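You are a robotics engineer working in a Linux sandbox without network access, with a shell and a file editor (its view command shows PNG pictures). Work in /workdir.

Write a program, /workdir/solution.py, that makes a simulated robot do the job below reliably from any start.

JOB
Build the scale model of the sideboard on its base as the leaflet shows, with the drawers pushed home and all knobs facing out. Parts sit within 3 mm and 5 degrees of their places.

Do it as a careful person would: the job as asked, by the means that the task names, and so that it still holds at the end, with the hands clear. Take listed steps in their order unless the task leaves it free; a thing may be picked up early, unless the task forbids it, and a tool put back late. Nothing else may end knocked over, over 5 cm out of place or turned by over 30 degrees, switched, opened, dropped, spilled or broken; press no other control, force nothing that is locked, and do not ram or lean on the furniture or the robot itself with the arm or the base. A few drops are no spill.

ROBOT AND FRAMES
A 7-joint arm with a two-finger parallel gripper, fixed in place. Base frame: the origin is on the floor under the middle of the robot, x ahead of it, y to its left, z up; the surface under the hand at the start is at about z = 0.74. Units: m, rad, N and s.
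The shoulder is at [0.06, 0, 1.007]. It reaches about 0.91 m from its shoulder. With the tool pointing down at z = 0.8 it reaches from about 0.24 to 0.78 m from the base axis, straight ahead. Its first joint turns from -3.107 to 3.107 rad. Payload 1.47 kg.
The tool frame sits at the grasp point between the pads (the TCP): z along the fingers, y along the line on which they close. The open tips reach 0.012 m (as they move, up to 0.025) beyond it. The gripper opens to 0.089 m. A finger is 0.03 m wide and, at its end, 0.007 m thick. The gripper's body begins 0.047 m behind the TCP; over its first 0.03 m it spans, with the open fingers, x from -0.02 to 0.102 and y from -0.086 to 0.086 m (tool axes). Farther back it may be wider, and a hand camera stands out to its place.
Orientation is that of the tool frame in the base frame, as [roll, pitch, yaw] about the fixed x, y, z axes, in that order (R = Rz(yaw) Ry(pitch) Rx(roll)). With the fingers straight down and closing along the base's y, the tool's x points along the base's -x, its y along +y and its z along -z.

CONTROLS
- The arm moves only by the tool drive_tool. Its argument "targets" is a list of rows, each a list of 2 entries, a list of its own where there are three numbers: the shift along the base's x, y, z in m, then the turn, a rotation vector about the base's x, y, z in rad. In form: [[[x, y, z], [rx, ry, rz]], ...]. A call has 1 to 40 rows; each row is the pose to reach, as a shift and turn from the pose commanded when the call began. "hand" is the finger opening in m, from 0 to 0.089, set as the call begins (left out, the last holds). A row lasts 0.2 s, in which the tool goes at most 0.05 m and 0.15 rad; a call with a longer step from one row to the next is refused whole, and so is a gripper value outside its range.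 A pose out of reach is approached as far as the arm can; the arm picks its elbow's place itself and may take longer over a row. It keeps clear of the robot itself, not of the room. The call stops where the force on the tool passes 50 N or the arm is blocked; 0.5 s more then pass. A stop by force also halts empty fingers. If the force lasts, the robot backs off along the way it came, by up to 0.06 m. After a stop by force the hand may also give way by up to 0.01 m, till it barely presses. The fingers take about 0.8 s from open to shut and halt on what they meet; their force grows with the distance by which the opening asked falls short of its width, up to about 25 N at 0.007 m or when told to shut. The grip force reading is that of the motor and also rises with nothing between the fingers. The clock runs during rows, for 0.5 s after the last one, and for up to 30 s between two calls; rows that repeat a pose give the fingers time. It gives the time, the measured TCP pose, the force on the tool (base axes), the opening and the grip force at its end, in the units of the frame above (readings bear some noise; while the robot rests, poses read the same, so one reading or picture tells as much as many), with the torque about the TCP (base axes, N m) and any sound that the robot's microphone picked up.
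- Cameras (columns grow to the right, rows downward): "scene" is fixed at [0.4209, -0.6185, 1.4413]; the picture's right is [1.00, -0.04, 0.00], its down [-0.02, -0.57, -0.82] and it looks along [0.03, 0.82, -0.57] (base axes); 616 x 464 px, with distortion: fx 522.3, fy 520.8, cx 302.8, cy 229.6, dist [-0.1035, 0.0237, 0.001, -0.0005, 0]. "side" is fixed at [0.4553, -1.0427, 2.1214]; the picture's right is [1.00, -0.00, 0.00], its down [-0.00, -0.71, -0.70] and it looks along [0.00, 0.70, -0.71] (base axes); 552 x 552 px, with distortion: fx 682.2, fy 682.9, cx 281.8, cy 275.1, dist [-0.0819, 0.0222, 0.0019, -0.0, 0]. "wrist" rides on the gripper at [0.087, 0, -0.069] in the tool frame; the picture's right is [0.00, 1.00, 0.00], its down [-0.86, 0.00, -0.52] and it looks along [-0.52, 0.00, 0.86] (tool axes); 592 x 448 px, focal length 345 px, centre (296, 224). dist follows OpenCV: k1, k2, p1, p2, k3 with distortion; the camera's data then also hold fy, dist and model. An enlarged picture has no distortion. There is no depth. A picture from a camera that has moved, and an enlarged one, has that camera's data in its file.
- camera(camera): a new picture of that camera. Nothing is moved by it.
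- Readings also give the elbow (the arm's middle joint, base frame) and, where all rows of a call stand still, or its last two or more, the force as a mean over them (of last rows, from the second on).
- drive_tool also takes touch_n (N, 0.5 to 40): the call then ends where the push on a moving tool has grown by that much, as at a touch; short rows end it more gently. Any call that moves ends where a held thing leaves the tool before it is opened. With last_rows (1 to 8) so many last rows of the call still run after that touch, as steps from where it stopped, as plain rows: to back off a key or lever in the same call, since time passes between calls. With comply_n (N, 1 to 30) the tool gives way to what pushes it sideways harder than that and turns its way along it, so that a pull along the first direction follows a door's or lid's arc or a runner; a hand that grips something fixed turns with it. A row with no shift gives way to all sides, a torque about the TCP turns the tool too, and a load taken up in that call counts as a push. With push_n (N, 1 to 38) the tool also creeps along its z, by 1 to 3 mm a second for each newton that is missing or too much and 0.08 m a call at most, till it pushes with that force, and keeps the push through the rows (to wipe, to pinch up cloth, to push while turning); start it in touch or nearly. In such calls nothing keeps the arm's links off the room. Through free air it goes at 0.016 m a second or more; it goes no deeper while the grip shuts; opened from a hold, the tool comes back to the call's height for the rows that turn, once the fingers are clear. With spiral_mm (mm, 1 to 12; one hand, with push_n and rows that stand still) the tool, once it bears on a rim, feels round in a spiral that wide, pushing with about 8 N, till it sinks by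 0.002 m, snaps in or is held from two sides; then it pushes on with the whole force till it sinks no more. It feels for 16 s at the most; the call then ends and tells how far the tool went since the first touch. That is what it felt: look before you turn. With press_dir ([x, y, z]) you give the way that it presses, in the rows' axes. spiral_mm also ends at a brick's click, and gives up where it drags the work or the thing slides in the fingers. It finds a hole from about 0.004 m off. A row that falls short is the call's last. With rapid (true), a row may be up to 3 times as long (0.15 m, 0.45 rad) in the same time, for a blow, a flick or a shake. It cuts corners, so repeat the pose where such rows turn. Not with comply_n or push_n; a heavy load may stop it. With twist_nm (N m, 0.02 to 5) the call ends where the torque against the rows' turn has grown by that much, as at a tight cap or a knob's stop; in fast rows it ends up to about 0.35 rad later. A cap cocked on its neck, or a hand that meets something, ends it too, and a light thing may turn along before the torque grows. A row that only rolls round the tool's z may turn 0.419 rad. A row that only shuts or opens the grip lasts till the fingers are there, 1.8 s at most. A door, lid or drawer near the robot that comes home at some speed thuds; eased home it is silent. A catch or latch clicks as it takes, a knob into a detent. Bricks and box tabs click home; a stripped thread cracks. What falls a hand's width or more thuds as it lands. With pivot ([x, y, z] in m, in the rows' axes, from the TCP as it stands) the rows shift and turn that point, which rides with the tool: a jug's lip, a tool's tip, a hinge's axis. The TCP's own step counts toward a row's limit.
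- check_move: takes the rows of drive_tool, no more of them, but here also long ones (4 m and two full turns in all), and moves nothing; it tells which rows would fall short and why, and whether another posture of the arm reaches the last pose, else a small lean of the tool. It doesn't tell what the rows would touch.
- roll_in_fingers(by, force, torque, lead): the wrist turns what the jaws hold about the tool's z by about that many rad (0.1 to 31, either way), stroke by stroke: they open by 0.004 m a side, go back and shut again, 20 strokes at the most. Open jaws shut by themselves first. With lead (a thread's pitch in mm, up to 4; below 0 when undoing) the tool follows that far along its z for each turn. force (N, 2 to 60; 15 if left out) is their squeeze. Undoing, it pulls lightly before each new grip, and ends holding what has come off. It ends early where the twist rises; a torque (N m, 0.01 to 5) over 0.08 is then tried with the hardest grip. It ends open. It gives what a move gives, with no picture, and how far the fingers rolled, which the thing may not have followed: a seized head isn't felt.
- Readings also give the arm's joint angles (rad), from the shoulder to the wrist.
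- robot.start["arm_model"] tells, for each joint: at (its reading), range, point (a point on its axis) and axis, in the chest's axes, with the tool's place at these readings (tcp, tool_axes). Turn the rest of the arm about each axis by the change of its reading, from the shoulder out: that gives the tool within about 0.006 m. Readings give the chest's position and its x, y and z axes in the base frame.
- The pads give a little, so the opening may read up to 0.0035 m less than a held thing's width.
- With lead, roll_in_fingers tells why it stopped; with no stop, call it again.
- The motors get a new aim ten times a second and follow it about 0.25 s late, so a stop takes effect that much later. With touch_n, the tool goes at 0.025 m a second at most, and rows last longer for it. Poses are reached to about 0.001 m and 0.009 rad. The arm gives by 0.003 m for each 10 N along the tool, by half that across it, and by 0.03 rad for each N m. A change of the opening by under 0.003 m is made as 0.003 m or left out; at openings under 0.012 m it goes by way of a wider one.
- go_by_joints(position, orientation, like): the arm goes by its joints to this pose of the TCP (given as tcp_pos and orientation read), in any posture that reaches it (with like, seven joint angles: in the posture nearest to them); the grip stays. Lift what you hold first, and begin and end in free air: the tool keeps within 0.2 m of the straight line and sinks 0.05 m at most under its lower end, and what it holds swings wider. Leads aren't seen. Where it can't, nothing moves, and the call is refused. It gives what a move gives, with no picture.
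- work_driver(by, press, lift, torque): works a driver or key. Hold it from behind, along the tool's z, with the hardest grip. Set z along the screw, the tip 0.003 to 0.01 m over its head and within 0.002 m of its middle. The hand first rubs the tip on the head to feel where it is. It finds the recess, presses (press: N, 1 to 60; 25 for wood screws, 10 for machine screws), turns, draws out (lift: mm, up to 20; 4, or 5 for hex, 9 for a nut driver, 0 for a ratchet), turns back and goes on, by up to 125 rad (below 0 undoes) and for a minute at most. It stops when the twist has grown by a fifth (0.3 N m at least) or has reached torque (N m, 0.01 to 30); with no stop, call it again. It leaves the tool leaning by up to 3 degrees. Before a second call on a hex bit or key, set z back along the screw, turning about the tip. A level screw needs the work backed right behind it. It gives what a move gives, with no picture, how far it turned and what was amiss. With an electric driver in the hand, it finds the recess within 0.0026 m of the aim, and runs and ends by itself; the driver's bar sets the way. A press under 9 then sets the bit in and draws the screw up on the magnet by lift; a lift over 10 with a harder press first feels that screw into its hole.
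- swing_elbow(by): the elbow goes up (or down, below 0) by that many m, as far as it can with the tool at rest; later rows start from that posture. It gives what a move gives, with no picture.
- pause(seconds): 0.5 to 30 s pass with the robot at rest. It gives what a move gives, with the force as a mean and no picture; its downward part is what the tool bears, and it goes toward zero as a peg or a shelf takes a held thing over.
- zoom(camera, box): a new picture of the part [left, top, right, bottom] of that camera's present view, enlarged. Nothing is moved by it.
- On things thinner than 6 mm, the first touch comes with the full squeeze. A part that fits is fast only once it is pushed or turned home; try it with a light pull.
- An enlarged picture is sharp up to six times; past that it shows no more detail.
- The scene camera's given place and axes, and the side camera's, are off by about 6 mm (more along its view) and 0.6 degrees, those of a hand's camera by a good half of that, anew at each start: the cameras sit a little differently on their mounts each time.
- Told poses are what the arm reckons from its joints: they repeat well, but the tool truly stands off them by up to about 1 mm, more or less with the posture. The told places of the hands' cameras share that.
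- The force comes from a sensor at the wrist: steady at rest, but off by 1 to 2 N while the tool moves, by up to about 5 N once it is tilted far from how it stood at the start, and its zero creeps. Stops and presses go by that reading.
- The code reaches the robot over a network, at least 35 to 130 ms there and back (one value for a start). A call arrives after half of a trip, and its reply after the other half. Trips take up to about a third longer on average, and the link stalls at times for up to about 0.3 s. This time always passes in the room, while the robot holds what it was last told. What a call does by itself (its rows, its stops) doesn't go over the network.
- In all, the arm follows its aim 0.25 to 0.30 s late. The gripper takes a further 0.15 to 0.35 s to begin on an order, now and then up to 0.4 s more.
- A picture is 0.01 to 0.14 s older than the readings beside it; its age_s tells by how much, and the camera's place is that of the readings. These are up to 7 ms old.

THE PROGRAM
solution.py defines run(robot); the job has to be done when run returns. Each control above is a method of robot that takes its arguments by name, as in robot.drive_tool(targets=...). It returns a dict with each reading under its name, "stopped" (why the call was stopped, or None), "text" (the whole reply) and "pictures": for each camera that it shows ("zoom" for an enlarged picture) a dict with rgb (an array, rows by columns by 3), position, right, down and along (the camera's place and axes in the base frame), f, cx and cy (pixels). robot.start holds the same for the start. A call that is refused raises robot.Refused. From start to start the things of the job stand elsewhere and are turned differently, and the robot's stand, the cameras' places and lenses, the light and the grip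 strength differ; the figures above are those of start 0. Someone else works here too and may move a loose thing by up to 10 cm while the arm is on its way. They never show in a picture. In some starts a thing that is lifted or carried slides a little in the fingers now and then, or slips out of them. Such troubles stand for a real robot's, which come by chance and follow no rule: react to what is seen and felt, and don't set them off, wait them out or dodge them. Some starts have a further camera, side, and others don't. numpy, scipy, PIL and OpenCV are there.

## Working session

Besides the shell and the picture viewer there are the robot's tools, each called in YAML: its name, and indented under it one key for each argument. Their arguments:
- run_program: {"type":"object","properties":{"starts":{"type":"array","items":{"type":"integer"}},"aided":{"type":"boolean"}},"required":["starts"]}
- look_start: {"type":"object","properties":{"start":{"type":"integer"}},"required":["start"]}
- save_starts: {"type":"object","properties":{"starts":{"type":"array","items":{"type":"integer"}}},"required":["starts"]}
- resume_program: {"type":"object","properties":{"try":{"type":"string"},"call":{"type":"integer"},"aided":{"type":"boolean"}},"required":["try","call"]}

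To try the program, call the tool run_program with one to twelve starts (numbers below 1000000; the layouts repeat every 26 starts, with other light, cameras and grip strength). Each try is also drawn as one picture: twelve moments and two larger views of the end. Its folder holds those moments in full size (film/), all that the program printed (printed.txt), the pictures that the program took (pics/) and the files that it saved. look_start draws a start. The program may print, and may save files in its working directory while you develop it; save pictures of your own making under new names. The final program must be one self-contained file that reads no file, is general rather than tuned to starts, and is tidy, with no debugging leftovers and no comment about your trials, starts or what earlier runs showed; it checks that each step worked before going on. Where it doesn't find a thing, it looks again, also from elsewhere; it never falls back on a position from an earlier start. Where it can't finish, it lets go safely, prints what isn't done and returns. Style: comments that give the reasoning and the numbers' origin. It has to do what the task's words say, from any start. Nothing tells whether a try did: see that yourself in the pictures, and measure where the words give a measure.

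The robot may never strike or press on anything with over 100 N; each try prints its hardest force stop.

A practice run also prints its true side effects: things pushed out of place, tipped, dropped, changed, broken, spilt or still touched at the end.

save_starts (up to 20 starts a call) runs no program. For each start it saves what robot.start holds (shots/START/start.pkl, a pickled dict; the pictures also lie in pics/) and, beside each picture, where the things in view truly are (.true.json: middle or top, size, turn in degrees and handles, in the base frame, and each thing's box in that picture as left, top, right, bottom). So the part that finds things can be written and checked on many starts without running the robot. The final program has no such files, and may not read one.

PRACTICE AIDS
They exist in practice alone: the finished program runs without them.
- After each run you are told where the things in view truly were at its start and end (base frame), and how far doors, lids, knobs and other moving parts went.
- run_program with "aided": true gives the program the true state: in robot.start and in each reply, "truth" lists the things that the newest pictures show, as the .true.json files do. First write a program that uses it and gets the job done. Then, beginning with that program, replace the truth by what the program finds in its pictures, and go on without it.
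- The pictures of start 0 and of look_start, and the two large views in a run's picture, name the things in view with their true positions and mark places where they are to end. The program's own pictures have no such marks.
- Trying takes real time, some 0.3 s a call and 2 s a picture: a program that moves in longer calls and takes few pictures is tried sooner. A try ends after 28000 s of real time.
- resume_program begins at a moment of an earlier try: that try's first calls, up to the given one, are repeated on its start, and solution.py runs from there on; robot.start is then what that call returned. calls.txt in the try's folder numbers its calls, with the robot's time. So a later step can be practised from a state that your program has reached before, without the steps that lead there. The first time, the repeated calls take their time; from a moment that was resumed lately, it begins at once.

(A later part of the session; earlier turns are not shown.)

```bash
cd /workdir && sed -n 84,142p src/b_vision.py; cat src/c_arm.py
```

```text
    def crossings(self, seen, normals, reach):
        """The four strongest picture edges within reach (mm) of each point, along its normal."""
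        pixels = self.pixels(seen)
        span = max(reach * self.focal / np.median(seen[:, 2]), 3.0)
        step = max(span / 12, 0.5)
        offsets = step * np.arange(-round(span / step) - 2, round(span / step) + 3)
        image = cv2.GaussianBlur(self.image, (0, 0), max(0.6, 0.7 * step))
        across = pixels[:, None] + offsets[:, None] * normals[:, None]
        sideways = max(1.5, step) * (normals[:, ::-1] * (1, -1))[:, None]
        profile = sum(cv2.remap(image, (across + k * sideways).astype(np.float32), None, cv2.INTER_LINEAR,
                                borderMode=cv2.BORDER_REPLICATE) for k in (-1, 0, 1)) / 3
        slope = np.sqrt(((profile[:, 2:] - profile[:, :-2]) ** 2).mean(2)) * max(1.0, 1 / step)
        before, here, after = slope[:, :-2], slope[:, 1:-1], slope[:, 2:]
        strength = np.where((here > before) & (here >= after), here / (profile[:, 2:-2].mean(2) + 40), 0)
        vertex = offsets[2:-2] + step * 0.5 * (before - after) / np.minimum(before - 2 * here + after, -1e-6)
        best = np.argsort(-strength, axis=1)[:, :4]
        strength = np.take_along_axis(strength, best, 1)
        strength = np.where(strength > 0.03, strength ** 2 / (strength ** 2 + 0.08 ** 2), 0)
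        return (pixels * normals).sum(1, keepdims=True) + np.take_along_axis(vertex, best, 1), strength

    def plan(self, ground, size, height):
        """The picture laid out on a level plane; ground maps the plan's pixels to the robot's x, y."""
        columns, rows = np.meshgrid(np.arange(size[0]), np.arange(size[1]))
        points = np.dstack([np.dstack([columns, rows, np.ones_like(rows)]) @ ground.T, np.full(rows.shape, height)])
        where = self.pixels(apply(inverse(self.camera), points)).astype(np.float32)
        free = np.ones(self.image.shape[:2], np.uint8)
        for corners in self.robot.grown(3.0).corners():
            seen = apply(inverse(self.camera), corners)
            if seen[:, 2].min() > 10:
                cv2.fillConvexPoly(free, cv2.convexHull(self.pixels(seen).astype(np.int32)), 0)
        valid = cv2.erode(cv2.remap(free, where, None, cv2.INTER_NEAREST), np.ones((5, 5)))
        return cv2.remap(self.image, where, None, cv2.INTER_LINEAR), valid


class Camera:
    """One of the cameras. The fixed ones distort, except in enlarged pictures, so they always enlarge."""

    def __init__(self, robot, name):
        self.robot, self.name, self.lens = robot, name, Lens()
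        self.whole = View(robot.start["pictures"][name], self.lens)

    def picture(self, frame, points, margin):
        """A picture from the told pose, enlarged as far as it holds the points with a margin (mm)."""
        whole = self.whole
        low, high = np.zeros(2), whole.size
        seen = apply(inverse(frame @ self.lens.offset), np.reshape(points, (-1, 3)))
        seen = seen[seen[:, 2] > 20]
        if len(seen):
            pixels, rim = whole.pixels(seen), margin * whole.focal / seen[:, 2:]
            low, high = np.clip([(pixels - rim).min(0), (pixels + rim).max(0)], 0, whole.size)
        zoom = np.clip((whole.size / np.maximum(high - low, 1)).min(), 1.0, 6.0)
        if zoom < 1.1 and self.name == "wrist":
            return self.robot.camera(camera=self.name)["pictures"][self.name]
        half = whole.size / max(zoom, 1.1) / 2
        middle = np.clip((low + high) / 2, half, whole.size - half)
        box = np.r_[middle - half, middle + half].round().astype(int).tolist()
        return self.robot.zoom(camera=self.name, box=box)["pictures"]["zoom"]


# ---------------------------------------------------------------------------- the arm

OUT_OF_REACH = "out of reach"


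class Kinematics:
    """The arm's joints, from the model that the robot gives at the start."""

    def __init__(self, start):
        model, chest = start["arm_model"], np.eye(4)
        chest[:3, :3] = np.transpose(start["chest axes"])
        chest[:3, 3] = 1000 * np.array(start["chest position"])
        self.zero, self.limits = np.array(model["at"]), np.array(model["range"])
        self.points = apply(chest, 1000 * np.array(model["point"]))
        self.axes = np.array(model["axis"]) @ chest[:3, :3].T
        self.axes /= np.linalg.norm(self.axes, axis=1, keepdims=True)
        self.tool = chest @ pose(1000 * np.array(model["tcp"]),
                                 Rotation.from_matrix(np.transpose(model["tool_axes"])).as_rotvec())
        self.shoulder = self.points[1]
        # The sixth joint can be as far from the shoulder as the straight arm is long. It lies
        # behind the TCP and off the tool's axis, on the side that the last joint turns it to.
        self.length = np.linalg.norm(self.points[3] - self.shoulder) + np.linalg.norm(self.points[5] - self.points[3])
        wrist = apply(inverse(self.tool), self.points[5])
        self.behind, self.aside = -wrist[2], np.hypot(*wrist[:2])

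    def spare_reach(self, tool):
        """How much further the arm could stretch with the tool at this pose."""
        shoulder = apply(inverse(tool), self.shoulder)
        return self.length - np.hypot(np.hypot(*shoulder[:2]) - self.aside, shoulder[2] + self.behind)

    def forearm(self, tool):
        """A bar from the wrist halfway to the shoulder. The elbow may swing to the side, but is never much lower."""
        wrist = apply(tool, -self.behind * Z)
        back = self.shoulder - wrist
        return Solids(np.linalg.qr(np.c_[back, Z, X])[0], wrist + back / 4, (np.linalg.norm(back) / 4 + 40, 65, 100))

    def within_reach(self, tool):
        """The pose, drawn in towards the robot as far as is needed to reach it."""
        inward = (self.shoulder - tool[:3, 3]) * (1, 1, 0)
        for share in np.arange(0, 0.6, 0.004):
            if self.spare_reach(shifted(tool, share * inward)) > 3:
                break
        return shifted(tool, share * inward)

    def forward(self, angles):
        turns = Rotation.from_rotvec(self.axes * (angles - self.zero)[:, None]).as_matrix()
        frame, link, points, axes = np.eye(4), np.eye(4), [], []
        for point, axis, turn in zip(self.points, self.axes, turns):
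            points.append(apply(frame, point))
            axes.append(frame[:3, :3] @ axis)
            link[:3, :3], link[:3, 3] = turn, point - turn @ point
            frame = frame @ link
        return frame @ self.tool, np.array(points), np.array(axes)

    def polar(self, tool):
        """Bearing and radius about the first joint, height, then the tool's roll and lean.

        A roll of 0 has the camera on the far side. The last joint follows the roll, and cannot
        pass through 180 degrees, where the camera faces the robot.
        """
        out = tool[:3, 3] - self.shoulder
        relative = spin(Z, -heading(out)) @ tool @ spin(X, 180)
        lean = np.cross(Z, relative[:3, 2])
        lean *= np.arccos(np.clip(relative[2, 2], -1, 1)) / (np.linalg.norm(lean) + 1e-12)
        roll = heading((pose(turn=-lean) @ relative)[:3, 0])
        return np.array([heading(out), np.hypot(*out[:2]), tool[2, 3], roll, *np.degrees(lean[:2])])

    def from_polar(self, polar):
        bearing, radius, height, roll, *lean = polar
        return (pose((*self.shoulder[:2], height)) @ spin(Z, bearing) @ pose((radius, 0, 0), np.radians([*lean, 0]))
                @ spin(Z, roll) @ spin(X, 180))

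    def posture(self, tool):
        """Joint angles for the pose with the elbow straight up, or None."""
        if self.spare_reach(tool) < 2:
            return None
        bearing, _, _, roll, *_ = self.polar(tool)
        angles, free = np.array([np.radians(bearing), 0.2, 0, 1.5, 0, 1.3, -np.radians(roll)]), [0, 1, 3, 4, 5, 6]
        for _ in range(40):
            reached, points, axes = self.forward(angles)
            # A radian is weighed as 300 mm, about the length of the hand.
            error = np.r_[tool[:3, 3] - reached[:3, 3], 300 * turn_of(tool @ inverse(reached))]
            if np.linalg.norm(error) < 0.3:
                inside = (angles > self.limits[:, 0] + 0.05) & (angles < self.limits[:, 1] - 0.05)
                return angles if inside.all() else None
            slope = np.r_[np.cross(axes, reached[:3, 3] - points).T, 300 * axes.T][:, free]
            step = slope.T @ np.linalg.solve(slope @ slope.T + 25 * np.eye(6), error)
            angles[free] += step * min(1.0, 0.5 / np.abs(step).max())
        return None

    def strain(self, tool):
        """0 for an easy pose; it grows near the limits of reach and roll and with a straight wrist."""
        angles = self.posture(tool)
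        # The arm turns its wrist over rather than bend it backwards, and may then run into a joint's end.
        if angles is None or abs(angles[6]) > 2.85 or angles[5] < 0.1:
            return np.inf
        return (max(0.0, 1 - self.spare_reach(tool) / 15) + 2 * max(0.0, abs(angles[6]) - 2.3)
                + 8 * max(0.0, 0.35 - angles[5]) + max(0.0, abs(angles[4]) - 1.2))


class Arm:
    """Moves the hand and takes its pictures.

    Poses are kept in the frame that the camera's told pose implies: that reading has no noise,
    while the TCP's reading has a small steady offset from it and some noise.
    """

    def __init__(self, robot):
        self.robot, self.joints, self.camera = robot, Kinematics(robot.start), Camera(robot, "wrist")
        # The reading has 0.15 mm of noise; its offset may be 0.7 mm and the mount's 3 mm.
        self.bias, self.normal, self.right = np.zeros(3), np.diag(np.repeat([0.15 / 0.7, 0.15 / 3], 3) ** 2), np.zeros(6)
        self.read(robot.start)
        self.anchor(robot.start["pictures"]["wrist"])

    def read(self, reply):
        self.reading = pose(1000 * np.array(reply["tcp_pos"]), Rotation.from_euler("xyz", reply["orientation"]).as_rotvec())
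        self.at = shifted(self.reading, self.bias)
        self.opening = 1000 * reply["gripper_width"]
        self.angles = np.array(reply["joint angles"])
        self.force = np.array(reply["contact_force"])

    def anchor(self, picture):
        """Takes the pose at which the picture was taken as the one that the next rows start from.

        The reading's offset stays put in the room and the mount's turns with the tool, so least
        squares over all pictures tell them apart.
        """
        tool = told_camera(picture) @ inverse(MOUNT)
        rows = np.c_[np.eye(3), tool[:3, :3]]
        self.normal += rows.T @ rows
        self.right += rows.T @ (tool - self.reading)[:3, 3]
        self.bias, mount = np.linalg.solve(self.normal, self.right).reshape(2, 3)
        self.at = self.aim = tool @ pose(-mount)

    def look(self, points=()):
        """A view of the hand camera, enlarged to the points."""
        picture = self.camera.picture(self.at @ MOUNT, points, 12.0)
        self.anchor(picture)
        return View(picture, self.camera.lens, fingers(self.opening).grown(0.7).at(self.at))

    def solids(self):
        """The hand, and the links as bars 130 mm thick: what the arm hides from the fixed cameras."""
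        points = self.joints.forward(self.angles)[1]
        whole = hand(self.opening).at(self.at)
        for start, end in itertools.pairwise([points[1] - 300 * Z, points[1], points[3], points[5]]):
            axes = np.linalg.qr(np.c_[end - start, X, Y])[0]
            whole += Solids(axes, (start + end) / 2, (np.linalg.norm(end - start) / 2 + 50, 65, 65))
        return whole

    def follow(self, path, **options):
        """Drives through the poses; gives the reason if the robot stops on the way."""
        path = list(path)
        while path:
            rows = []
            # A call has 40 rows at most, and a rotation vector is only clear below half a turn.
            while path and len(rows) < 40 and angle_between(path[0], self.aim) < 170:
                last = path.pop(0)
                rows.append([((last[:3, 3] - self.aim[:3, 3]) / 1000).tolist(), turn_of(last @ inverse(self.aim)).tolist()])
            reply = self.robot.drive_tool(targets=rows, **options)
            self.read(reply)
            if reply["stopped"] or OUT_OF_REACH in reply["text"]:
                self.aim = self.at
                if "left the tool" in (reply["stopped"] or ""):
                    raise Trouble("the part slipped out of the fingers")
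                return reply["stopped"] or OUT_OF_REACH
            self.aim = last
        return None

    def go(self, goal, step=45.0, **options):
        """A straight move; the repeated last row lets the arm, which follows late, come to rest."""
        return self.follow(line(self.aim, goal, step) + [goal], **options)

    def feel(self, goal, force=5.0):
        """A straight move that ends at a touch; gives how far short of the goal it ended.

        A stop takes effect 0.25 s late, so the first and last 9 mm, where touches are due, go at
        7.5 mm/s. 5 N is well above the sensor's error of 2 N and too little to shift a held part.
        """
        way = goal[:3, 3] - self.aim[:3, 3]
        way /= np.linalg.norm(way)
        rows = line(self.aim, goal, 1.5)
        rows = rows[:6] + rows[6:-6][2::3] + rows[6:][-6:]
        if not self.follow(rows + [goal], touch_n=force):
            return 0.0
        left = max(0.0, (goal - self.at)[:3, 3] @ way)
        self.aim = shifted(goal, -left * way)
        return left

    def rub(self, path, force, **options):
        """Follows the path while pressing down; the first rows give the force time to build up."""
        self.follow([self.aim] * 3 + path, push_n=force, press_dir=[0, 0, -1], **options)
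        self.aim = self.at

    def grip(self, opening):
        self.follow([self.aim], hand=opening / 1000)

    def rise(self, height):
        """Goes straight up, as far as the arm's reach allows."""
        path = [self.aim]
        for rise in np.arange(40, height + 40 - self.aim[2, 3], 40):
            path += line(path[-1], self.joints.within_reach(shifted(self.aim, rise * Z)), 48.0)
        self.follow(path)

    def unfold(self):
        """Goes by the joints, high over the bench, into the posture with the elbow up and the camera on the far side."""
        bearing = self.joints.polar(self.aim)[0]
        self.rise(TABLE + 420)
        for limit, radius in itertools.product((70, 35, 0), (520, 440)):
            goal = self.joints.from_polar([np.clip(bearing, -limit, limit), radius, TABLE + 460, 0, 0, 0])
            try:
                self.read(self.robot.go_by_joints(
                    position=(goal[:3, 3] / 1000).tolist(), like=self.joints.posture(goal).tolist(),
                    orientation=Rotation.from_matrix(goal[:3, :3]).as_euler("xyz").tolist()))
            except self.robot.Refused:
                continue
            self.aim = self.at
            return

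    def routes(self, goal):
        """Ways to the goal: up, round the first joint and down; the low and direct ones first."""
        first, last = self.joints.polar(self.aim), self.joints.polar(goal)
        for rise, radius in sorted(itertools.product(range(0, 330, 20), (2000, 520, 400)),
                                   key=lambda way: way[0] + 60 * (way[1] < 2000) + 30 * (way[1] < 500)):
            corners = [first]
            for end, inward in ((first, False), (first, True), (last, True), (last, False)):
                corner = end.copy()
                corner[2] = max(first[2], last[2]) + rise
                corner[1] = min(end[1], radius) if inward else end[1]
                corners.append(corner)
            corners.append(last)
            path = [self.aim]
            for start, end in zip(corners, corners[1:]):
                change = np.abs(end - start)
                length = np.linalg.norm([np.radians(change[0]) * max(start[1], end[1]), change[1], change[2]])
                turn = abs((end - start)[0] + (end - start)[3]) + np.hypot(*change[4:])
                count = int(np.ceil(max(length / 42, turn / 7.5) - 0.01))
                for k in range(1, count + 1):
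                    between = self.joints.within_reach(self.joints.from_polar(start + (end - start) * k / count))
                    path += line(path[-1], between, 48.0)
                # A repeated row keeps the arm, which follows late, from cutting the corner.
                path += path[-1:] * (count > 0)
            yield path + line(path[-1], goal, 48.0)

    def free_route(self, goal, body, obstacles):
        def room(tool):
            return (body.at(tool) + self.joints.forearm(tool)).gap(obstacles, 25.0)

        def clear(tool, margin):
            return room(tool) > min([margin] + [gap - 1.5 + 0.5 * np.linalg.norm((tool - end)[:2, 3]) for end, gap in ends])

        ends = [(end, room(end)) for end in (self.aim, goal)]
        # 20 mm covers tracking and the obstacles' uncertainty; less has to do right over the ends and in tight spots.
        for margin in (20.0, 6.0, 0.0):
            for path in self.routes(goal):
                if all(clear(tool, margin) for start, end in itertools.pairwise(path) for tool in line(start, end, 22.0)):
                    return path[1:]
        raise Trouble("there is no free way for the hand")

    def travel(self, goal, obstacles, load=None, opening=None):
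        """Goes to the goal through free air, with the load (in the tool frame) clear of everything."""
        body, options = hand(self.opening) + (load or Solids()), {}
        if opening is not None:
            body, options = body + fingers(opening), {"hand": opening / 1000}
        # The elbow wanders, as the third joint shows, until the first joint is at its end.
        for wound_up in (load is None and abs(self.angles[2]) > 0.7, True):
            if wound_up:
                self.unfold()
            stopped = self.follow(self.free_route(goal, body, obstacles), **options)
            if stopped != OUT_OF_REACH:
                break
        if stopped:
            raise Trouble(f"the arm stopped on its way: {stopped}")

    def view_poses(self, point, away, obstacles, rolls=(0, 45, -45, 90, -90, 135, -135), slants=(0, 15, 31, -15, -30)):
        """Poses from which the camera sees the point; the easy ones, and those listed early, first."""
        options = []
        for (rank, slant), (order, roll) in itertools.product(enumerate(slants), enumerate(rolls)):
            upright = spin(Z, heading(point - self.joints.shoulder) + roll) @ spin(X, 180)
            tool = upright @ spin(Y, np.degrees(np.arcsin(-MOUNT[0, 2])) - slant)
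            tool = shifted(tool, point - apply(tool @ MOUNT, (0, 0, away)))
            if (hand(WIDEST).at(tool) + self.joints.forearm(tool)).gap(obstacles) > 20:
                options.append((0.3 * rank + 0.05 * order + self.joints.strain(tool), tool))
        tools = [tool for cost, tool in sorted(options, key=lambda option: option[0]) if cost < np.inf]
        if not tools:
            raise Trouble("the camera cannot get over the spot")
        return tools
```

```bash
cd /workdir && cat src/d_kit.py
```

```text
# ---------------------------------------------------------------------------- the kit
# Sizes were measured in rectified close-ups of the hand camera. Each part has the model's
# axes, as it stands in the model, and its origin in the middle of its main body.

UPRIGHT, FACE_UP = np.eye(4), spin(X, -90)


class Handle:
    """Where a part can be pinched: the fingers come from up to the point and close along the axis.

    depths are how far the tips may pass the point, the best first. Handles with a cost of 2 or
    more are for parts that have fallen over. A board that lies can be raised by a handle with a
    lever, which is the length from there to the opposite edge.
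    """

    def __init__(self, point, up, axis, width, depths, cost=0.0, rolls=(0,), lever=0.0, steepest=60):
        self.point, self.up, self.axis, self.width = np.array(point, float), up, axis, width
        self.depths, self.cost, self.rolls, self.lever = depths, cost, rolls, lever
        self.pitches = [pitch for pitch in (0, -8, 8, -18, 18, -30, 30, -45, 45, -60, 60) if abs(pitch) <= steepest]


class Grasp:
    """The tool's pose in the part's frame. It is pitched about the closing axis, and rolled off it."""

    PAD = np.array([(x, 0, -z) for x in np.linspace(-15, 15, 11) for z in range(38)])

    def __init__(self, handle, turn, depth, flip, pitch, roll):
        up, closing = handle.up, flip * handle.axis
        square = np.eye(4)
        square[:3, :3] = np.c_[np.cross(closing, -up), closing, -up]
        square = square @ spin(Y, pitch)
        tool = square @ spin(X, roll)
        # The patch of the pad that lies on the part is centred under the handle's point.
        pad = apply(tool, self.PAD)
        heights = pad @ up - (pad @ up).min()
        patch = pad[heights <= depth].mean(0)
        self.depth = depth + handle.width / 2 * abs(np.sin(np.radians(roll)))
        tip = handle.point - patch + up * (patch @ up - (pad @ up).min() - self.depth)
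        behind = pose(-tip_reach(handle.width) * Z)
        self.tool = turn @ shifted(tool, tip) @ behind
        # A thin part turns to lie flat between the pads; a wide one mostly stays as it was met.
        self.flat = turn @ shifted(square, tip) @ behind
        self.closed = self.flat if handle.width < 20 else self.tool
        self.point, self.up = apply(turn, handle.point), turn[:3, :3] @ up
        self.lever = handle.lever * (depth == handle.depths[0] and not roll)
        # 6 mm a side clears the error of a located part, and 3.5 mm frees one that is let go.
        self.width, self.opening = handle.width, min(handle.width + 12, WIDEST)
        self.release = np.clip(handle.width + 7, 12.0, WIDEST)
        self.cost = handle.cost + handle.depths.index(depth) + abs(pitch) / 20 + abs(roll) / 4


class Kind:
    """A sort of part. alike lists the axes about which half a turn leaves it the same.

    size is that of its main body. Between two moves it may be set on the bench, turned as in
    rests, or stood in its rack, upright or turned as in sideways.
    """

    def __init__(self, name, shape, size, alike, handles, rests=(), sideways=()):
        self.name, self.shape, self.size, self.handles = name, shape, np.array(size), handles
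        self.rests, self.sideways = rests, sideways
        self.alike = [np.eye(4)] + [spin(axis, 180) for axis in alike]
        self.body = Shape([block(*size)])

    def grasps(self):
        """All ways to pinch it, the plainest first."""
        grasps = [Grasp(handle, *choice) for handle in self.handles for choice in itertools.product(
            self.alike, handle.depths, (-1, 1), handle.pitches, handle.rolls)]
        distinct = {tuple(grasp.tool.round(2).ravel()): grasp for grasp in reversed(grasps)}.values()
        return sorted((grasp for grasp in distinct if hand(max(grasp.opening - 2, grasp.width + 1)).at(grasp.tool).gap(self.shape.solids) > 0),
                      key=lambda grasp: grasp.cost)

    def nearest(self, frame, other):
        """The pose, among those that look the same as frame, that is turned least from other."""
        return min((frame @ turn for turn in self.alike), key=lambda option: angle_between(option, other))

    def mistakes(self):
        """The turns after which its body has nearly the same outline, but the part is another way round."""
        turns = []
        for vector in Rotation.create_group("O").as_rotvec():
            turn = pose(turn=vector)
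            if (np.abs(np.abs(turn[:3, :3]) @ self.size - self.size).max() < 21
                    and all(angle_between(self.nearest(turn, other), other) > 1 for other in turns)):
                turns.append(turn)
        return turns


def wall_kind(name, sides):
    """An upright, 10 x 80 x 90 with 7 mm tenons; grooves and a shelf ledge on the given sides."""
    blocks = [block(10, 65, 90), block((-1.7 if -1 in sides else -5, 1.7), 75, 90)]
    blocks += [block((5 * s, 9 * s), 64, (-7, -3), 0.4) for s in sides]
    handles = [Handle((0, 0, 45), Z, X, 10, (22,)), Handle((0, 0, 45), Z, Y, 80, (22,), 2)]
    for end in (-1, 1):
        blocks += [block(10, (37.5 * end, 40 * end), 90), block(6, (14 * end, 28 * end), 104, 1.2, 0.2)]
        blocks += [block((5 * s, 9 * s), (29 * end, 32 * end), (-3, 0), 0.4) for s in sides]
        handles += [Handle((12 * end, 0, 45), Z, Y, 80, (26,), 2), Handle((0, 40 * end, 25), end * Y, X, 10, (22,), 2)]
        handles += [Handle((5 * end, 0, z), end * X, Y, 80, (8,), 2) for z in (0, 30)]
    # Where the open hand has no room, a lying upright is fetched by its ledge, or else by a tenon.
    handles += [Handle((9, 0, -5), X, Z, 4, (3.2,), 3, steepest=8)]
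    handles += [Handle((-3, y, z), -X, Y, 14, (6.5,), 5, steepest=0) for y in (-21, 21) for z in (-61.5, 61.5) if len(sides) < 2]
    # On its ledge it lies with its top down by 4.8 degrees.
    rests = [spin(Y, 94.8), spin(X, 90)] + [spin(Y, -90), spin(X, -90)] * (len(sides) < 2)
    return Kind(name, Shape(blocks), (10, 80, 90), [Z] * (len(sides) - 1), handles, sorted(rests, key=lambda rest: abs(rest[2, 1])))


def shelf_kind(name, length):
    # On the tray the tips pass below the shelf, and there is room to lean the fingers.
    handles = [Handle((x, 0, 3), Z, Y, 56, (10, 4.7), 1.5 * (x > 0), (0, -12, 12)) for x in (0, length / 2 - 18)]
    handles += [Handle((0, 0, 3), Z, X, length, (4.7,), 2)] * (length < WIDEST)
    return Kind(name, Shape([block(length, 56, 6, 0.8)]), (length, 56, 6), (X, Y, Z), handles, [UPRIGHT])


def board_handles(length, middles):
    """A board's handles on its upper edge, and others on all edges for when it has fallen."""
    handles = [Handle((x, 0, 44.5), Z, Y, 4, (16, 6), 0, (0, -4, 4), 89) for x in middles]
    handles += [Handle((0, 0, -44.5), -Z, Y, 4, (16, 6), 2, lever=89)]
    for side in (-1, 1):
        handles += [Handle((x * (length / 2 - 10), 0, 44.5 * side), side * Z, Y, 4, (16, 6), 2) for x in (-1, 1)]
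        handles += [Handle((side * length / 2, 0, z), side * X, Y, 4, (16, 6), 2, lever=length * (z == 0)) for z in (-28, 0, 28)]
    return handles


def board_kind(name, length):
    return Kind(name, Shape([block(length, 4, 89, 0.8)]), (length, 4, 89), (X, Y, Z), board_handles(length, [0]),
                sideways=[spin(Y, 90)])


WALL_X = np.array([-174.0, -72.0, 0.0, 72.0, 174.0])
BAY_X = (WALL_X[1:] + WALL_X[:-1]) / 2
END, DIVIDER = wall_kind("end", (1,)), wall_kind("divider", (-1, 1))
WIDE_SHELF, NARROW_SHELF = shelf_kind("wide shelf", 91), shelf_kind("narrow shelf", 61)
WIDE_BOARD, NARROW_BOARD = board_kind("wide backboard", 98), board_kind("narrow backboard", 68)
# A door is taken beside its knob; it has five dark slats on both faces.
DOOR = Kind("door", Shape([block(98, 4, 89, 0.8), block(7.5, (-10, -4), (34.5, 40.5))],
                          marks=[block((x - 3.8, x + 3.8), 4.3, 62, 0.0) for x in range(-30, 31, 15)]), (98, 4, 89), (),
            board_handles(98, [-23, 23]) + [Handle((0, -10, 37.5), -Y, X, 7.5, (7,), 2)],
            [FACE_UP], [spin(Y, 90), spin(Y, -90)])
# Only the front, above the knob, can be held while a drawer goes in. The other handles fetch it.
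DRAWER = Kind("drawer", Shape([block(61, (-36, -31), 41, 0.6), block(9.5, (-46, -36), 9.5, None),
                               block((-29, -26), (-31, 36), (-20.5, 15.5)), block((26, 29), (-31, 36), (-20.5, 15.5)),
                               block(52, (33, 36), (-20.5, 15.5)), block(52, (-31, 33), (-20.5, -17.5))]), (59, 72, 39), (),
              [Handle((0, -33.5, 20.5), Z, Y, 5, (12,)), Handle((0, 12, 15.5), Z, X, 58, (25,), 0.5),
               Handle((-27.5, 0, 15.5), Z, X, 3, (15,), 1), Handle((27.5, 0, 15.5), Z, X, 3, (15,), 1),
               Handle((0, 34.5, 15.5), Z, Y, 3, (15,), 1), Handle((0, 12, -20.5), -Z, X, 58, (25,), 2),
               Handle((0, -36, 0), -Y, X, 61, (14,), 2), Handle((0, 36, 0), Y, X, 58, (25,), 2),
               Handle((-29, 0, 0), -X, Y, 72, (20,), 2), Handle((29, 0, 0), X, Y, 72, (20,), 2)],
              [UPRIGHT, FACE_UP])
# No finger fits between the two planks, so the second one is held by its upper 4 mm only.
PLANK = Kind("top plank", Shape([block(370, 41.6, 11)], [block((x - 3.25, x + 3.25), 14.5, (-5.5, 2)) for x in WALL_X]),
             (370, 41.6, 11), (Z,), [Handle((0, 0, 5.5), Z, Y, 41.6, (9, 4))])

BASE_TOP = TABLE + 32.0
BASE = Shape([block(364, 80, (-11, 0)), block(320, 106, (-32, -17), None)],
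             [block((x - 3.25, x + 3.25), (13.75 * s, 28.25 * s), (-8, 0)) for x in WALL_X for s in (-1, 1)])


class Place:
    """Where a part of a kind belongs, and the straight way on which it gets there.

    stroke is the length of that way from where the part first could touch the model. A part
    may be let go short of home by one of the given lengths, to be pushed the rest of the way.
    """

    def __init__(self, kind, frame, way, stroke, shorts=(0.0,), holder=None):
        self.kind, self.frame, self.way, self.stroke, self.shorts, self.holder = kind, frame, way, stroke, shorts, holder
        # What it costs to get on from here, if the part is only set down to be taken anew.
        self.cost = 0.0
        # A drawer is carried above its floor, by about half of its 2 mm of room under the ledges.
        self.lift = 1.2 * Z * (abs(way @ Z) < 0.5)

    def at(self, frame):
        return Place(self.kind, frame @ self.frame, frame[:3, :3] @ self.way, self.stroke, self.shorts)

    def proud(self, frame, points):
        """How far short of home these points of a part at this pose are."""
        return (apply(self.frame, points) - apply(self.kind.nearest(frame, self.frame), points)) @ self.way

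    def contains(self, frame):
        """Whether the middle of a part at this pose is on the way in."""
        offset = (frame - self.frame)[:3, 3]
        return np.linalg.norm(np.cross(offset, self.way)) < 5 and abs(offset @ self.way) < self.stroke + 2

    def holds(self, frame):
        """Whether a part at this pose is on the way in and the right way round, though perhaps not home."""
        return self.contains(frame) and angle_between(self.kind.nearest(frame, self.frame), self.frame) < 8


# The leaflet's steps 2 to 8; the base of step 1 is already on its jig. Walls sink by their
# 7 mm tenons, shelves rest on ledges 42 mm up, and the backboards stop the drawers.
BAYS = [(BAY_X[k], WIDE_SHELF, WIDE_BOARD) for k in (0, 3)] + [(BAY_X[k], NARROW_SHELF, NARROW_BOARD) for k in (1, 2)]
STEPS = [
    [Place(END, pose((WALL_X[k], 0, 45)) @ spin(Z, turn), -Z, 7) for k, turn in ((4, 180), (0, 0))],
    [Place(DIVIDER, pose((x, 0, 45)), -Z, 7) for x in WALL_X[3:0:-1]],
    [Place(shelf, pose((x, 0, 45)), -Z, 48) for x, shelf, _ in BAYS],
    [Place(board, pose((x, 35, 44.5)), -Z, 90) for x, _, board in BAYS],
    [Place(DRAWER, pose((BAY_X[k], -3, z + 20.5)), Y, 73, (0, 12)) for k, z in ((1, 0), (2, 0), (1, 48))],
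    [Place(DOOR, pose((BAY_X[k], -35, 44.5)), -Z, 90) for k in (0, 3)],
    [Place(PLANK, pose((0, y, 95.5)), -Z, 7, np.arange(0, 7.6, 0.5)) for y in (21, -21)],
]


class Holder:
    """A rack or tray with its origin on the bench top; each spot may hold one of its kinds."""

    def __init__(self, name, blocks, spots, kinds, outlines, slot=None):
        slots = [block(*(np.add(spot[k], (-slot[k] / 2, slot[k] / 2)) for k in (0, 1)), (8, blocks[0][1][2]))
                 for spot in spots if slot]
        self.name, self.shape, self.kinds = name, Shape(blocks, slots, spacing=4.0), kinds
        self.spots = [pose(spot) for spot in spots]
        self.members = [(Shape(blocks, spacing=5.0), np.eye(4)), *zip(outlines, self.spots)]
        self.full = Shape.joined(self.members)


# Parts stand 8 mm above the bench in the racks' slots; the shelves lie on two rails.
WALL_RACK = Holder("rack of uprights", [block(222, 100, (0, 24.5))], [(46 * k, 0, 60) for k in range(-2, 3)],
                   [END] * 2 + [DIVIDER] * 3, [Shape([block(10, 80, 90)], spacing=5.0)] * 5, (12, 84))
BOARD_RACK = Holder("rack of boards", [block(116, 218, (0, 25))], [(0, 38 * k - 95, 52.5) for k in range(6)],
                    [DOOR, NARROW_BOARD, WIDE_BOARD] * 2,
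                    [Shape([block(length, 4, 89, 0.8)], spacing=5.0) for length in (98, 98, 68, 68, 98, 98)], (102, 4.8))
TRAY = Holder("tray", [block(208, 132, (0, 4), None), block(210, (-66, -30), (4, 18)), block(210, (30, 66), (4, 18))],
              [(x, y, 21) for x in (-47, 62) for y in (-48, 48)], [WIDE_SHELF, NARROW_SHELF] * 2,
              [WIDE_SHELF.shape] * 2 + [NARROW_SHELF.shape] * 2)
# The leaflet leans back by 30 degrees from its lower edge; the second box is its prop.
LEAFLET = Shape.joined([(Shape([block(422, (0, 3), (2, 304))], spacing=8.0), spin(X, -30))])
LEAFLET.solids += Solids.of([block(422, (60, 170), (0, 100))])
```

```bash
cd /workdir && cat src/e_bench.py
```

```text
# ---------------------------------------------------------------------------- the bench

BENCH_TOP = Solids.of([block(3000, 3000, (TABLE - 100, TABLE))])
ON_BENCH = pose(TABLE * Z)
# Along and across the base, this covers all of the bench that the arm reaches.
WORK_AREA = (-750, 800), (-350, 480)


class Part(Thing):
    """A part of the kit, or a holder."""

    def __init__(self, kind, frame):
        super().__init__(kind.shape, frame)
        self.kind, self.seated, self.strayed = kind, False, False


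def resting(shape, turn=np.eye(4)):
    """The pose of the shape, turned so, on the bench top under the robot's origin."""
    return shifted(turn, (TABLE - shape.solids.at(turn).span(Z)[0]) * Z)


def redness(views, points, blockers):
    """(R - G) / (R + G) at each point: below 0 on the green bench, about 0.2 on the dark wood."""
    total = sum(view.colours(points) * view.shows(points, blockers)[:, None] for view in views)
    return (total[:, 0] - total[:, 1]) / (total[:, 0] + total[:, 1] + 1)


class Bench:
    """What stands where, and the looks by which it is found out."""

    def __init__(self, arm):
        self.arm, self.base, self.fixtures, self.holders, self.parts = arm, None, [], [], []
        self.green = self.top = None
        self.cameras = [Camera(arm.robot, name) for name in arm.robot.start["pictures"] if name != "wrist"]

    def things(self, *without):
        return [thing for thing in self.fixtures + self.holders + self.parts if thing not in without]

    def obstacles(self, *without):
        return BENCH_TOP + solids_of(self.things(*without))

    def holder_of(self, part):
        return next((holder for holder in self.holders if holder.solids().gap(part.solids()) < 2), None)

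    def move_to_view(self, point, away, **choices):
        self.arm.travel(self.arm.view_poses(point, away, self.obstacles(), **choices)[0], self.obstacles(), opening=WIDEST)

    def look_at(self, point, away, points=(), **choices):
        self.move_to_view(point, away, **choices)
        return self.arm.look(points)

    def watch(self, points, margin=15.0):
        """A view of the points from each fixed camera."""
        return [View(camera.picture(camera.whole.told, points, margin), camera.lens, self.arm.solids())
                for camera in self.cameras]

    def sweep(self, bearings, radius):
        """Pictures straight down from 0.6 m above the bench, well above all that stands on it."""
        tools = [self.arm.joints.from_polar([bearing, radius, TABLE + 490, 0, 0, -31.1]) for bearing in bearings]
        if distance(tools[-1], self.arm.at) < distance(tools[0], self.arm.at):
            tools.reverse()
        views = []
        for tool in tools:
            self.arm.travel(tool, self.obstacles(), opening=WIDEST)
            views.append(self.arm.look())
        return views

    def detect(self, plan, shape, rests, count, known, headings=360, plausible=lambda frame: True):
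        """Up to count good fits of the shape that overlap neither each other nor the known things."""
        blockers, spread = solids_of(known), leeway(6, 6, 0.7, 0.3, 0.3, 4)
        fits = []
        for rest in rests:
            for guess in plan.candidates(shape, rest, 3 + 2 * count, headings):
                # From above, a drawer looks much the same whichever way it is turned.
                for turn in (0, 90, 180, 270) if shape is DRAWER.shape else (0,):
                    start = turned(guess, guess[:3, 3], Z, turn)
                    fits.append(refine(plan.views, shape, start, spread, blockers, reaches=(6, 3, 2)))
        found = []
        for fit in sorted(fits, key=lambda fit: -fit.evidence):
            solids = shape.solids.at(fit.frame)
            if len(found) < count and fit.score > 0.62 and solids.gap(blockers) > -4 and plausible(fit.frame):
                found.append(fit)
                blockers += solids
        return found

    def find_base(self, views):
        plan = Plan(views, np.eye(4), (-300, 850), (-850, 850))
        found = self.detect(plan, BASE, [pose(BASE_TOP * Z)], 1, [], 180)
        if not found:
            raise Trouble("the base is not to be seen")
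        frame = pose((*found[0].frame[:2, 3], BASE_TOP)) @ spin(Z, heading(found[0].frame[:3, 0]))
        self.base = Thing(BASE, frame if frame[:2, 1] @ frame[:2, 3] > 0 else frame @ spin(Z, 180))

    def calibrate(self, views):
        """Fits the base, which is level and at a known height, together with the camera's seat.

        It takes views from near and far, with the hand turned as it will be at work. The seat is
        off by up to 10 mm, too far for the edges to draw it in. So the base is first found in
        each view by itself: the shift of the camera that makes these agree is the first guess.
        """
        lens, base = self.arm.camera.lens, self.base
        lens.offset = np.eye(4)
        rows, places, close_ups = [np.r_[0, 0, 0, 3 * Z]], [3 * BASE_TOP], []
        for x, away, roll, slant in ((0, 330, 0, 0), (-90, 240, 90, 31), (0, 240, 0, 31), (90, 240, -90, 31)):
            view = self.look_at(apply(base.frame, (x, 0, 0)), away, rolls=(roll, 0), slants=(slant, 15))
            fit = locate([view], BASE, base.frame, leeway(24, 24, 12, 0, 0, 1), leeway(5, 5, 5, 0.3, 0.3, 1),
                         Solids(), step=2.0)
            close_ups.append(view)
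            if fit.score > 0.7:
                rows += list(np.c_[-view.told[:3, :3], np.eye(3)])
                places += list(fit.frame[:3, 3])
        guess = np.linalg.lstsq(np.r_[rows, 0.1 * np.eye(6)[:3]], np.r_[places, 0, 0, 0], rcond=None)[0]
        lens.offset = pose(guess[:3])
        fit = refine(views + close_ups, BASE, pose((*guess[3:5], BASE_TOP), turn_of(base.frame)),
                     leeway(8, 8, 0.3, 0.05, 0.05, 2), Solids(), reaches=(6, 4, 3, 2, 1, 0.6), calibrate=True)
        if fit.score < 0.75:
            lens.offset = np.eye(4)
            raise Trouble("the base does not fit its pictures")
        base.frame = fit.frame

    def find_leaflet(self, views):
        """It stands somewhere behind the base and matters only as an obstacle."""
        def fit_from(frame, span):
            return locate(views, LEAFLET, frame, leeway(span, span, 0, 0, 0, span / 3.5), leeway(8, 8, 1, 0.5, 0.5, 3),
                          Solids(), step=5.0)

        guesses = [self.base.frame @ pose((x, y, TABLE - BASE_TOP)) for x in (-160, 0, 160) for y in (180, 330)]
        fits = [fit_from(fit_from(guess, 80).frame, 30) for guess in guesses]
        best = max(fits, key=lambda fit: fit.shown * (fit.score - 0.4))
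        return [Thing(LEAFLET, best.frame)] if best.score > 0.45 else []

    def map_top(self, views):
        """Notes where the bare green top shows, on a 10 mm grid; its hull is the bench's outline."""
        grid = np.array(list(itertools.product(range(-700, 700, 10), range(-400, 300, 10), [TABLE - BASE_TOP])))
        points = apply(self.base.frame, grid)
        red = redness(views, points, Solids())
        green = (red < np.percentile(red, 15) / 2).reshape(140, 70).astype(np.uint8)
        self.green = points[cv2.morphologyEx(green, cv2.MORPH_OPEN, np.ones((3, 3))).ravel() > 0, :2]
        self.top = cv2.convexHull(self.green.astype(np.float32))

    def inside(self, point):
        """How far the point lies within the bench's outline."""
        return cv2.pointPolygonTest(self.top, (float(point[0]), float(point[1])), True)

    def bare_spots(self, radius):
        """Middles of free round patches of the bench, those within easy reach first."""
        tree, spots = cKDTree(self.green), []
        filled = tree.query_ball_point(self.green, radius, return_length=True)
        middles = self.green[filled >= 0.98 * filled.max()]
        things = solids_of(self.things())
        for middle in sorted(middles, key=lambda point: abs(np.linalg.norm(point - self.arm.joints.shoulder[:2]) - 520)):
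            if all(np.linalg.norm(middle - spot[:2]) > 45 for spot in spots):
                if Solids.of([block(1.6 * radius, 1.6 * radius, (0, 50))]).at(pose((*middle, TABLE))).gap(things) > 5:
                    spots.append(np.r_[middle, 0])
                    yield spots[-1]

    def find_kit(self, views):
        """The holders and the loose parts, roughly. Until stock is taken, a holder counts as full."""
        plan = Plan(views, self.base.frame, *WORK_AREA)
        holders, parts = [], []
        for kind in (TRAY, BOARD_RACK, WALL_RACK):
            found = self.detect(plan, kind.full, [ON_BENCH], 1, self.fixtures + holders, 360 if kind is TRAY else 180)
            if not found:
                raise Trouble(f"the {kind.name} is not to be seen")
            holders.append(Part(kind, found[0].frame))
            holders[-1].shape = kind.full

        def dark(frame):
            return np.median(redness(views, apply(frame, np.linspace((-170, 0, 6), (170, 0, 6), 30)), Solids())) > 0.06

        for kind, count, options in ((PLANK, 2, {"headings": 180, "plausible": dark}), (DRAWER, 3, {})):
            found = self.detect(plan, kind.shape, [resting(kind.shape)], count, self.fixtures + holders + parts, **options)
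            if len(found) < count:
                raise Trouble(f"a {kind.name} is not to be seen")
            parts += [Part(kind, fit.frame) for fit in found]
        self.holders, self.parts = holders, parts

    def take_stock(self, thing):
        """Looks down on a holder from three sides and tells which part stands in which spot."""
        holder = thing.kind
        spots = np.array([spot[:3, 3] for spot in holder.spots])
        along = np.eye(3)[np.ptp(spots, axis=0).argmax()]
        top = holder.full.solids.span(Z)[1] * Z
        corners = thing.solids().corners()
        views = [self.look_at(apply(thing.frame, top + offset * along), 230, corners) for offset in (-90, 0, 90)]
        thing.frame = refine(views, holder.full, thing.frame, leeway(3, 3, 0.5, 0.2, 0.2, 1), self.obstacles(thing),
                             reaches=(3, 2, 1)).frame
        fits = {}
        for k, spot in enumerate(holder.spots):
            blockers = Shape.joined(holder.members[:k + 1] + holder.members[k + 2:]).solids.at(thing.frame)
            for kind in set(holder.kinds):
                # Uprights may lean in their slots, about their feet.
                foot = thing.frame @ spot @ pose(kind.shape.solids.span(Z)[0] * Z)
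                spans = leeway(1, 1, 0, 0, 4 * (holder is WALL_RACK), 0)
                turns = (0,) if any(turn[2, 2] > 0 for turn in kind.alike[1:]) else (0, 180)
                fits[k, kind] = max((locate(views, kind.shape, thing.frame @ spot @ spin(Z, turn), spans,
                                            leeway(2, 2, 0.5, 2, 2, 1), blockers, foot) for turn in turns),
                                    key=lambda fit: fit.evidence)
        kinds = max(itertools.permutations(holder.kinds), key=lambda order: sum(fits[entry].evidence for entry in enumerate(order)))
        thing.shape = holder.shape
        self.parts += [Part(kind, fits[k, kind].frame) for k, kind in enumerate(kinds)]

    def settle(self, camera, views):
        """Corrects a fixed camera's pose by what the hand camera has found; gives whether that worked."""
        things = [thing for thing in self.things() if thing.shape is not LEAFLET]
        whole, told = Shape.joined([(thing.shape, thing.frame) for thing in things]), camera.whole.told
        # It is told to within about 6 mm and 0.6 degrees; the search covers three times that.
        fit = locate(views, whole, np.eye(4), leeway(0, 0, 0, 2, 2, 2), leeway(6, 6, 12, 0.5, 0.5, 0.5),
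                     self.obstacles(*things), told, step=4.0)
        camera.lens.offset = inverse(told) @ inverse(fit.frame) @ told
        return fit.score > 0.6

    def survey(self):
        """Finds everything; while something is missing, pictures from other places are added."""
        views, calibrated = [], False
        for bearings, radius in ((range(-90, 109, 33), 560), (range(-75, 106, 30), 420), (range(-80, 101, 20), 640)):
            views += self.sweep(bearings, radius)
            try:
                if not calibrated:
                    self.find_base(views)
                    self.fixtures = [self.base] + self.find_leaflet(views)
                    self.calibrate(views)
                    calibrated = True
                self.map_top(views)
                self.find_kit(views)
                break
            except Trouble as trouble:
                missing = trouble
        else:
            raise missing
        outline = solids_of([self.base] + self.holders).corners()
        watched = []
        for holder in sorted(self.holders, key=lambda holder: heading(holder.frame[:3, 3])):
            self.take_stock(holder)
            watched.append(self.watch(outline, 30.0))
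        self.cameras = [camera for camera, views in zip(self.cameras, zip(*watched)) if self.settle(camera, views)]

    def follow_holder(self, views, holder, missing):
        """Finds a holder anew, since it is loose, and moves its parts with it."""
        moving = [holder] + [part for part in self.parts if self.holder_of(part) is holder]
        whole = Shape.joined([(thing.shape, inverse(holder.frame) @ thing.frame) for thing in moving if thing is not missing])
        known = self.things(missing, *moving)
        fit = refine(views, whole, holder.frame, leeway(3, 3, 0.3, 0.1, 0.1, 2), solids_of(known), reaches=(4, 2, 1))
        if fit.score < 0.6:
            plan = Plan(views, holder.frame @ spin(Z, -60), (-300, 300), (-300, 300))
            fit = next(iter(self.detect(plan, whole, [ON_BENCH], 1, known, 120)), Fit(holder.frame))
        change = fit.frame @ inverse(holder.frame)
        for thing in moving:
            thing.frame = change @ thing.frame

    def remeasure(self, views, middle, part, *unseen):
        """Measures the loose parts that this one may have knocked; an upright leans in its slot by up to 9 degrees."""
        for other in self.parts:
            if other is not part and not other.seated and np.linalg.norm(other.frame[:3, 3] - middle) < 100:
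                foot = other.frame @ pose(other.shape.solids.span(Z)[0] * Z)
                fit = locate(views, other.shape, other.frame, leeway(3, 3, 0, 0, 12 * (other.kind in (END, DIVIDER)), 0),
                             leeway(2, 2, 0.5, 1, 2, 2), self.obstacles(other, *unseen), foot)
                if fit.score > 0.6:
                    other.frame = fit.frame

    def room_for(self, part):
        """Gives a test of whether the part could lie at a pose, if it may overlap others by so much."""
        # It may stand in a holder's slot, reach 3.4 mm into the model's grooves, and push loose parts aside.
        loose = [other for other in self.parts if other is not part and not other.seated]
        solid = self.obstacles(part, *self.holders, *loose)
        taken = sum((other.kind.body.solids.at(other.frame).grown(1.5) for other in loose), solids_of(self.holders))

        def test(frame, overlap=6.0):
            return (self.inside(frame[:3, 3]) > 0 and not taken.contain(frame[None, :3, 3])[0]
                    and part.kind.body.solids.at(frame).gap(solid, 0.0) > -overlap)

        return test

    def recognise(self, views, part, guesses):
        """Takes the best of the guesses at the part's body, tried each way round; gives whether one fits."""
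        kind, blockers, spread, room = part.kind, self.obstacles(part), leeway(4, 4, 4, 6, 6, 6), self.room_for(part)

        def best_first(fits, overlap):
            return sorted((fit for fit in fits if room(fit.frame, overlap) and kind.shape.solids.at(fit.frame).gap(blockers) < 5),
                          key=lambda fit: -fit.evidence)

        swaps = {tuple(np.abs(turn).round().ravel()): turn for turn in kind.mistakes()}.values()
        bodies = best_first((refine(views, kind.body, guess @ turn, spread, blockers, reaches=(8, 5, 2, 1))
                             for guess in [part.frame, *guesses] if room(guess, 12.0) for turn in swaps), 9.0)
        fits = best_first((refine(views, kind.shape, body.frame @ turn, spread, blockers, reaches=(6, 3, 2, 1, 0.6))
                           for body in bodies[:3] for turn in kind.mistakes()), 5.0)
        stay = refine(views, kind.shape, part.frame, spread / 4, blockers)
        # A few edges fit by chance almost anywhere, so a new pose needs about a whole view's worth.
        # Where its other ways round look the same, it keeps the one it had.
        best = max([stay] + [fit for fit in fits if fit.evidence > 50], key=lambda fit: fit.evidence + 30 * (fit is stay))
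        print("  recognised", [(round(float(f.score), 2), round(f.shown), f.frame[:3, 3].round().tolist()) for f in [stay] + fits[:3]])  # DEV
        if best.score < 0.7:
            return False
        sunk = TABLE - kind.shape.solids.at(best.frame).span(Z)[0]
        part.frame = shifted(best.frame, sunk * Z * (sunk > -1.5))
        return True

    def flat_guesses(self, plan, kind):
        """Likely poses of a part that lies on the bench, or flat on a holder, on the base or on the model."""
        turns = [turn for _, turn in sorted(zip(kind.size, (spin(Y, 90), spin(X, 90), UPRIGHT)), key=lambda side: side[0])]
        rests, bearers = [resting(kind.body, turn) for turn in turns], self.obstacles().grown(4.0)
        guesses = [guess for rest in rests[:1 if kind is PLANK else 3] for guess in plan.candidates(kind.body, rest, 10, 180)]
        for thing in [self.base, *self.holders[:1], *[part for part in self.parts if part.seated][:1]]:
            raised = plan.candidates(kind.body, shifted(rests[0], (thing.solids().span(Z)[1] - TABLE) * Z), 25, 180)
            guesses += [guess for guess in raised if bearers.contain(guess[None, :3, 3] - kind.size.min() / 2 * Z)[0]][:6]
        return guesses

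    def search_near(self, views, part, middle):
        """Brings the things round the middle up to date, then looks for the part among the edges that are left."""
        for holder in self.holders:
            if np.linalg.norm(holder.frame[:3, 3] - middle) < 200:
                self.follow_holder(views, holder, part)
        self.remeasure(views, middle, part, part)
        strays, room = Strays(views, middle, self.things(part)), self.room_for(part)
        guesses = self.flat_guesses(Plan(views, pose(middle), (-300, 300), (-300, 300)), part.kind)
        for span in (70, 150):
            guesses += strays.poses(part.kind.body, np.r_[middle[:2] - span, TABLE], middle + (span, span, 75), room)[:8]
        found = self.recognise(views, part, guesses)
        if found:
            self.remeasure(views, part.frame[:3, 3], part)
        return found

    def look_about(self, middle):
        """Six views of a spot from places far apart, and those of the fixed cameras."""
        arm = self.arm
        tools = arm.view_poses(middle, 300, self.obstacles())
        chosen, views = tools[:1], []
        while len(chosen) < min(6, len(tools)):
            chosen.append(max(tools, key=lambda tool: min(distance(tool @ MOUNT, other @ MOUNT) for other in chosen)))
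        for tool in sorted(chosen, key=lambda tool: arm.joints.polar(tool)[3]):
            arm.travel(tool, self.obstacles(), opening=WIDEST)
            # The arm may hide the spot from the fixed cameras, so they look at the start and at the end.
            views += [arm.look()] + (self.watch(middle, 170.0) if not views else [])
        return views + self.watch(middle, 170.0)

    def find_again(self, part, spot):
        """Looks for a part that has fallen or been moved: round the spot first, then all over the bench."""
        part.strayed = True
        for radius in (560, 420, 640, None):
            over_base = self.base.solids().gap(Solids(np.eye(3), spot, (0, 0, 500))) < 0
            middle = np.r_[spot[:2], 45 + (BASE_TOP if over_base else TABLE)]
            if self.search_near(self.look_about(middle), part, middle):
                return
            if radius:
                views = self.sweep(range(-84, 109, 16), radius)
                self.recognise(views, part, self.flat_guesses(Plan(views, self.base.frame, *WORK_AREA), part.kind))
                spot = part.frame[:3, 3]
        raise Trouble(f"the {part.kind.name} is lost")
```

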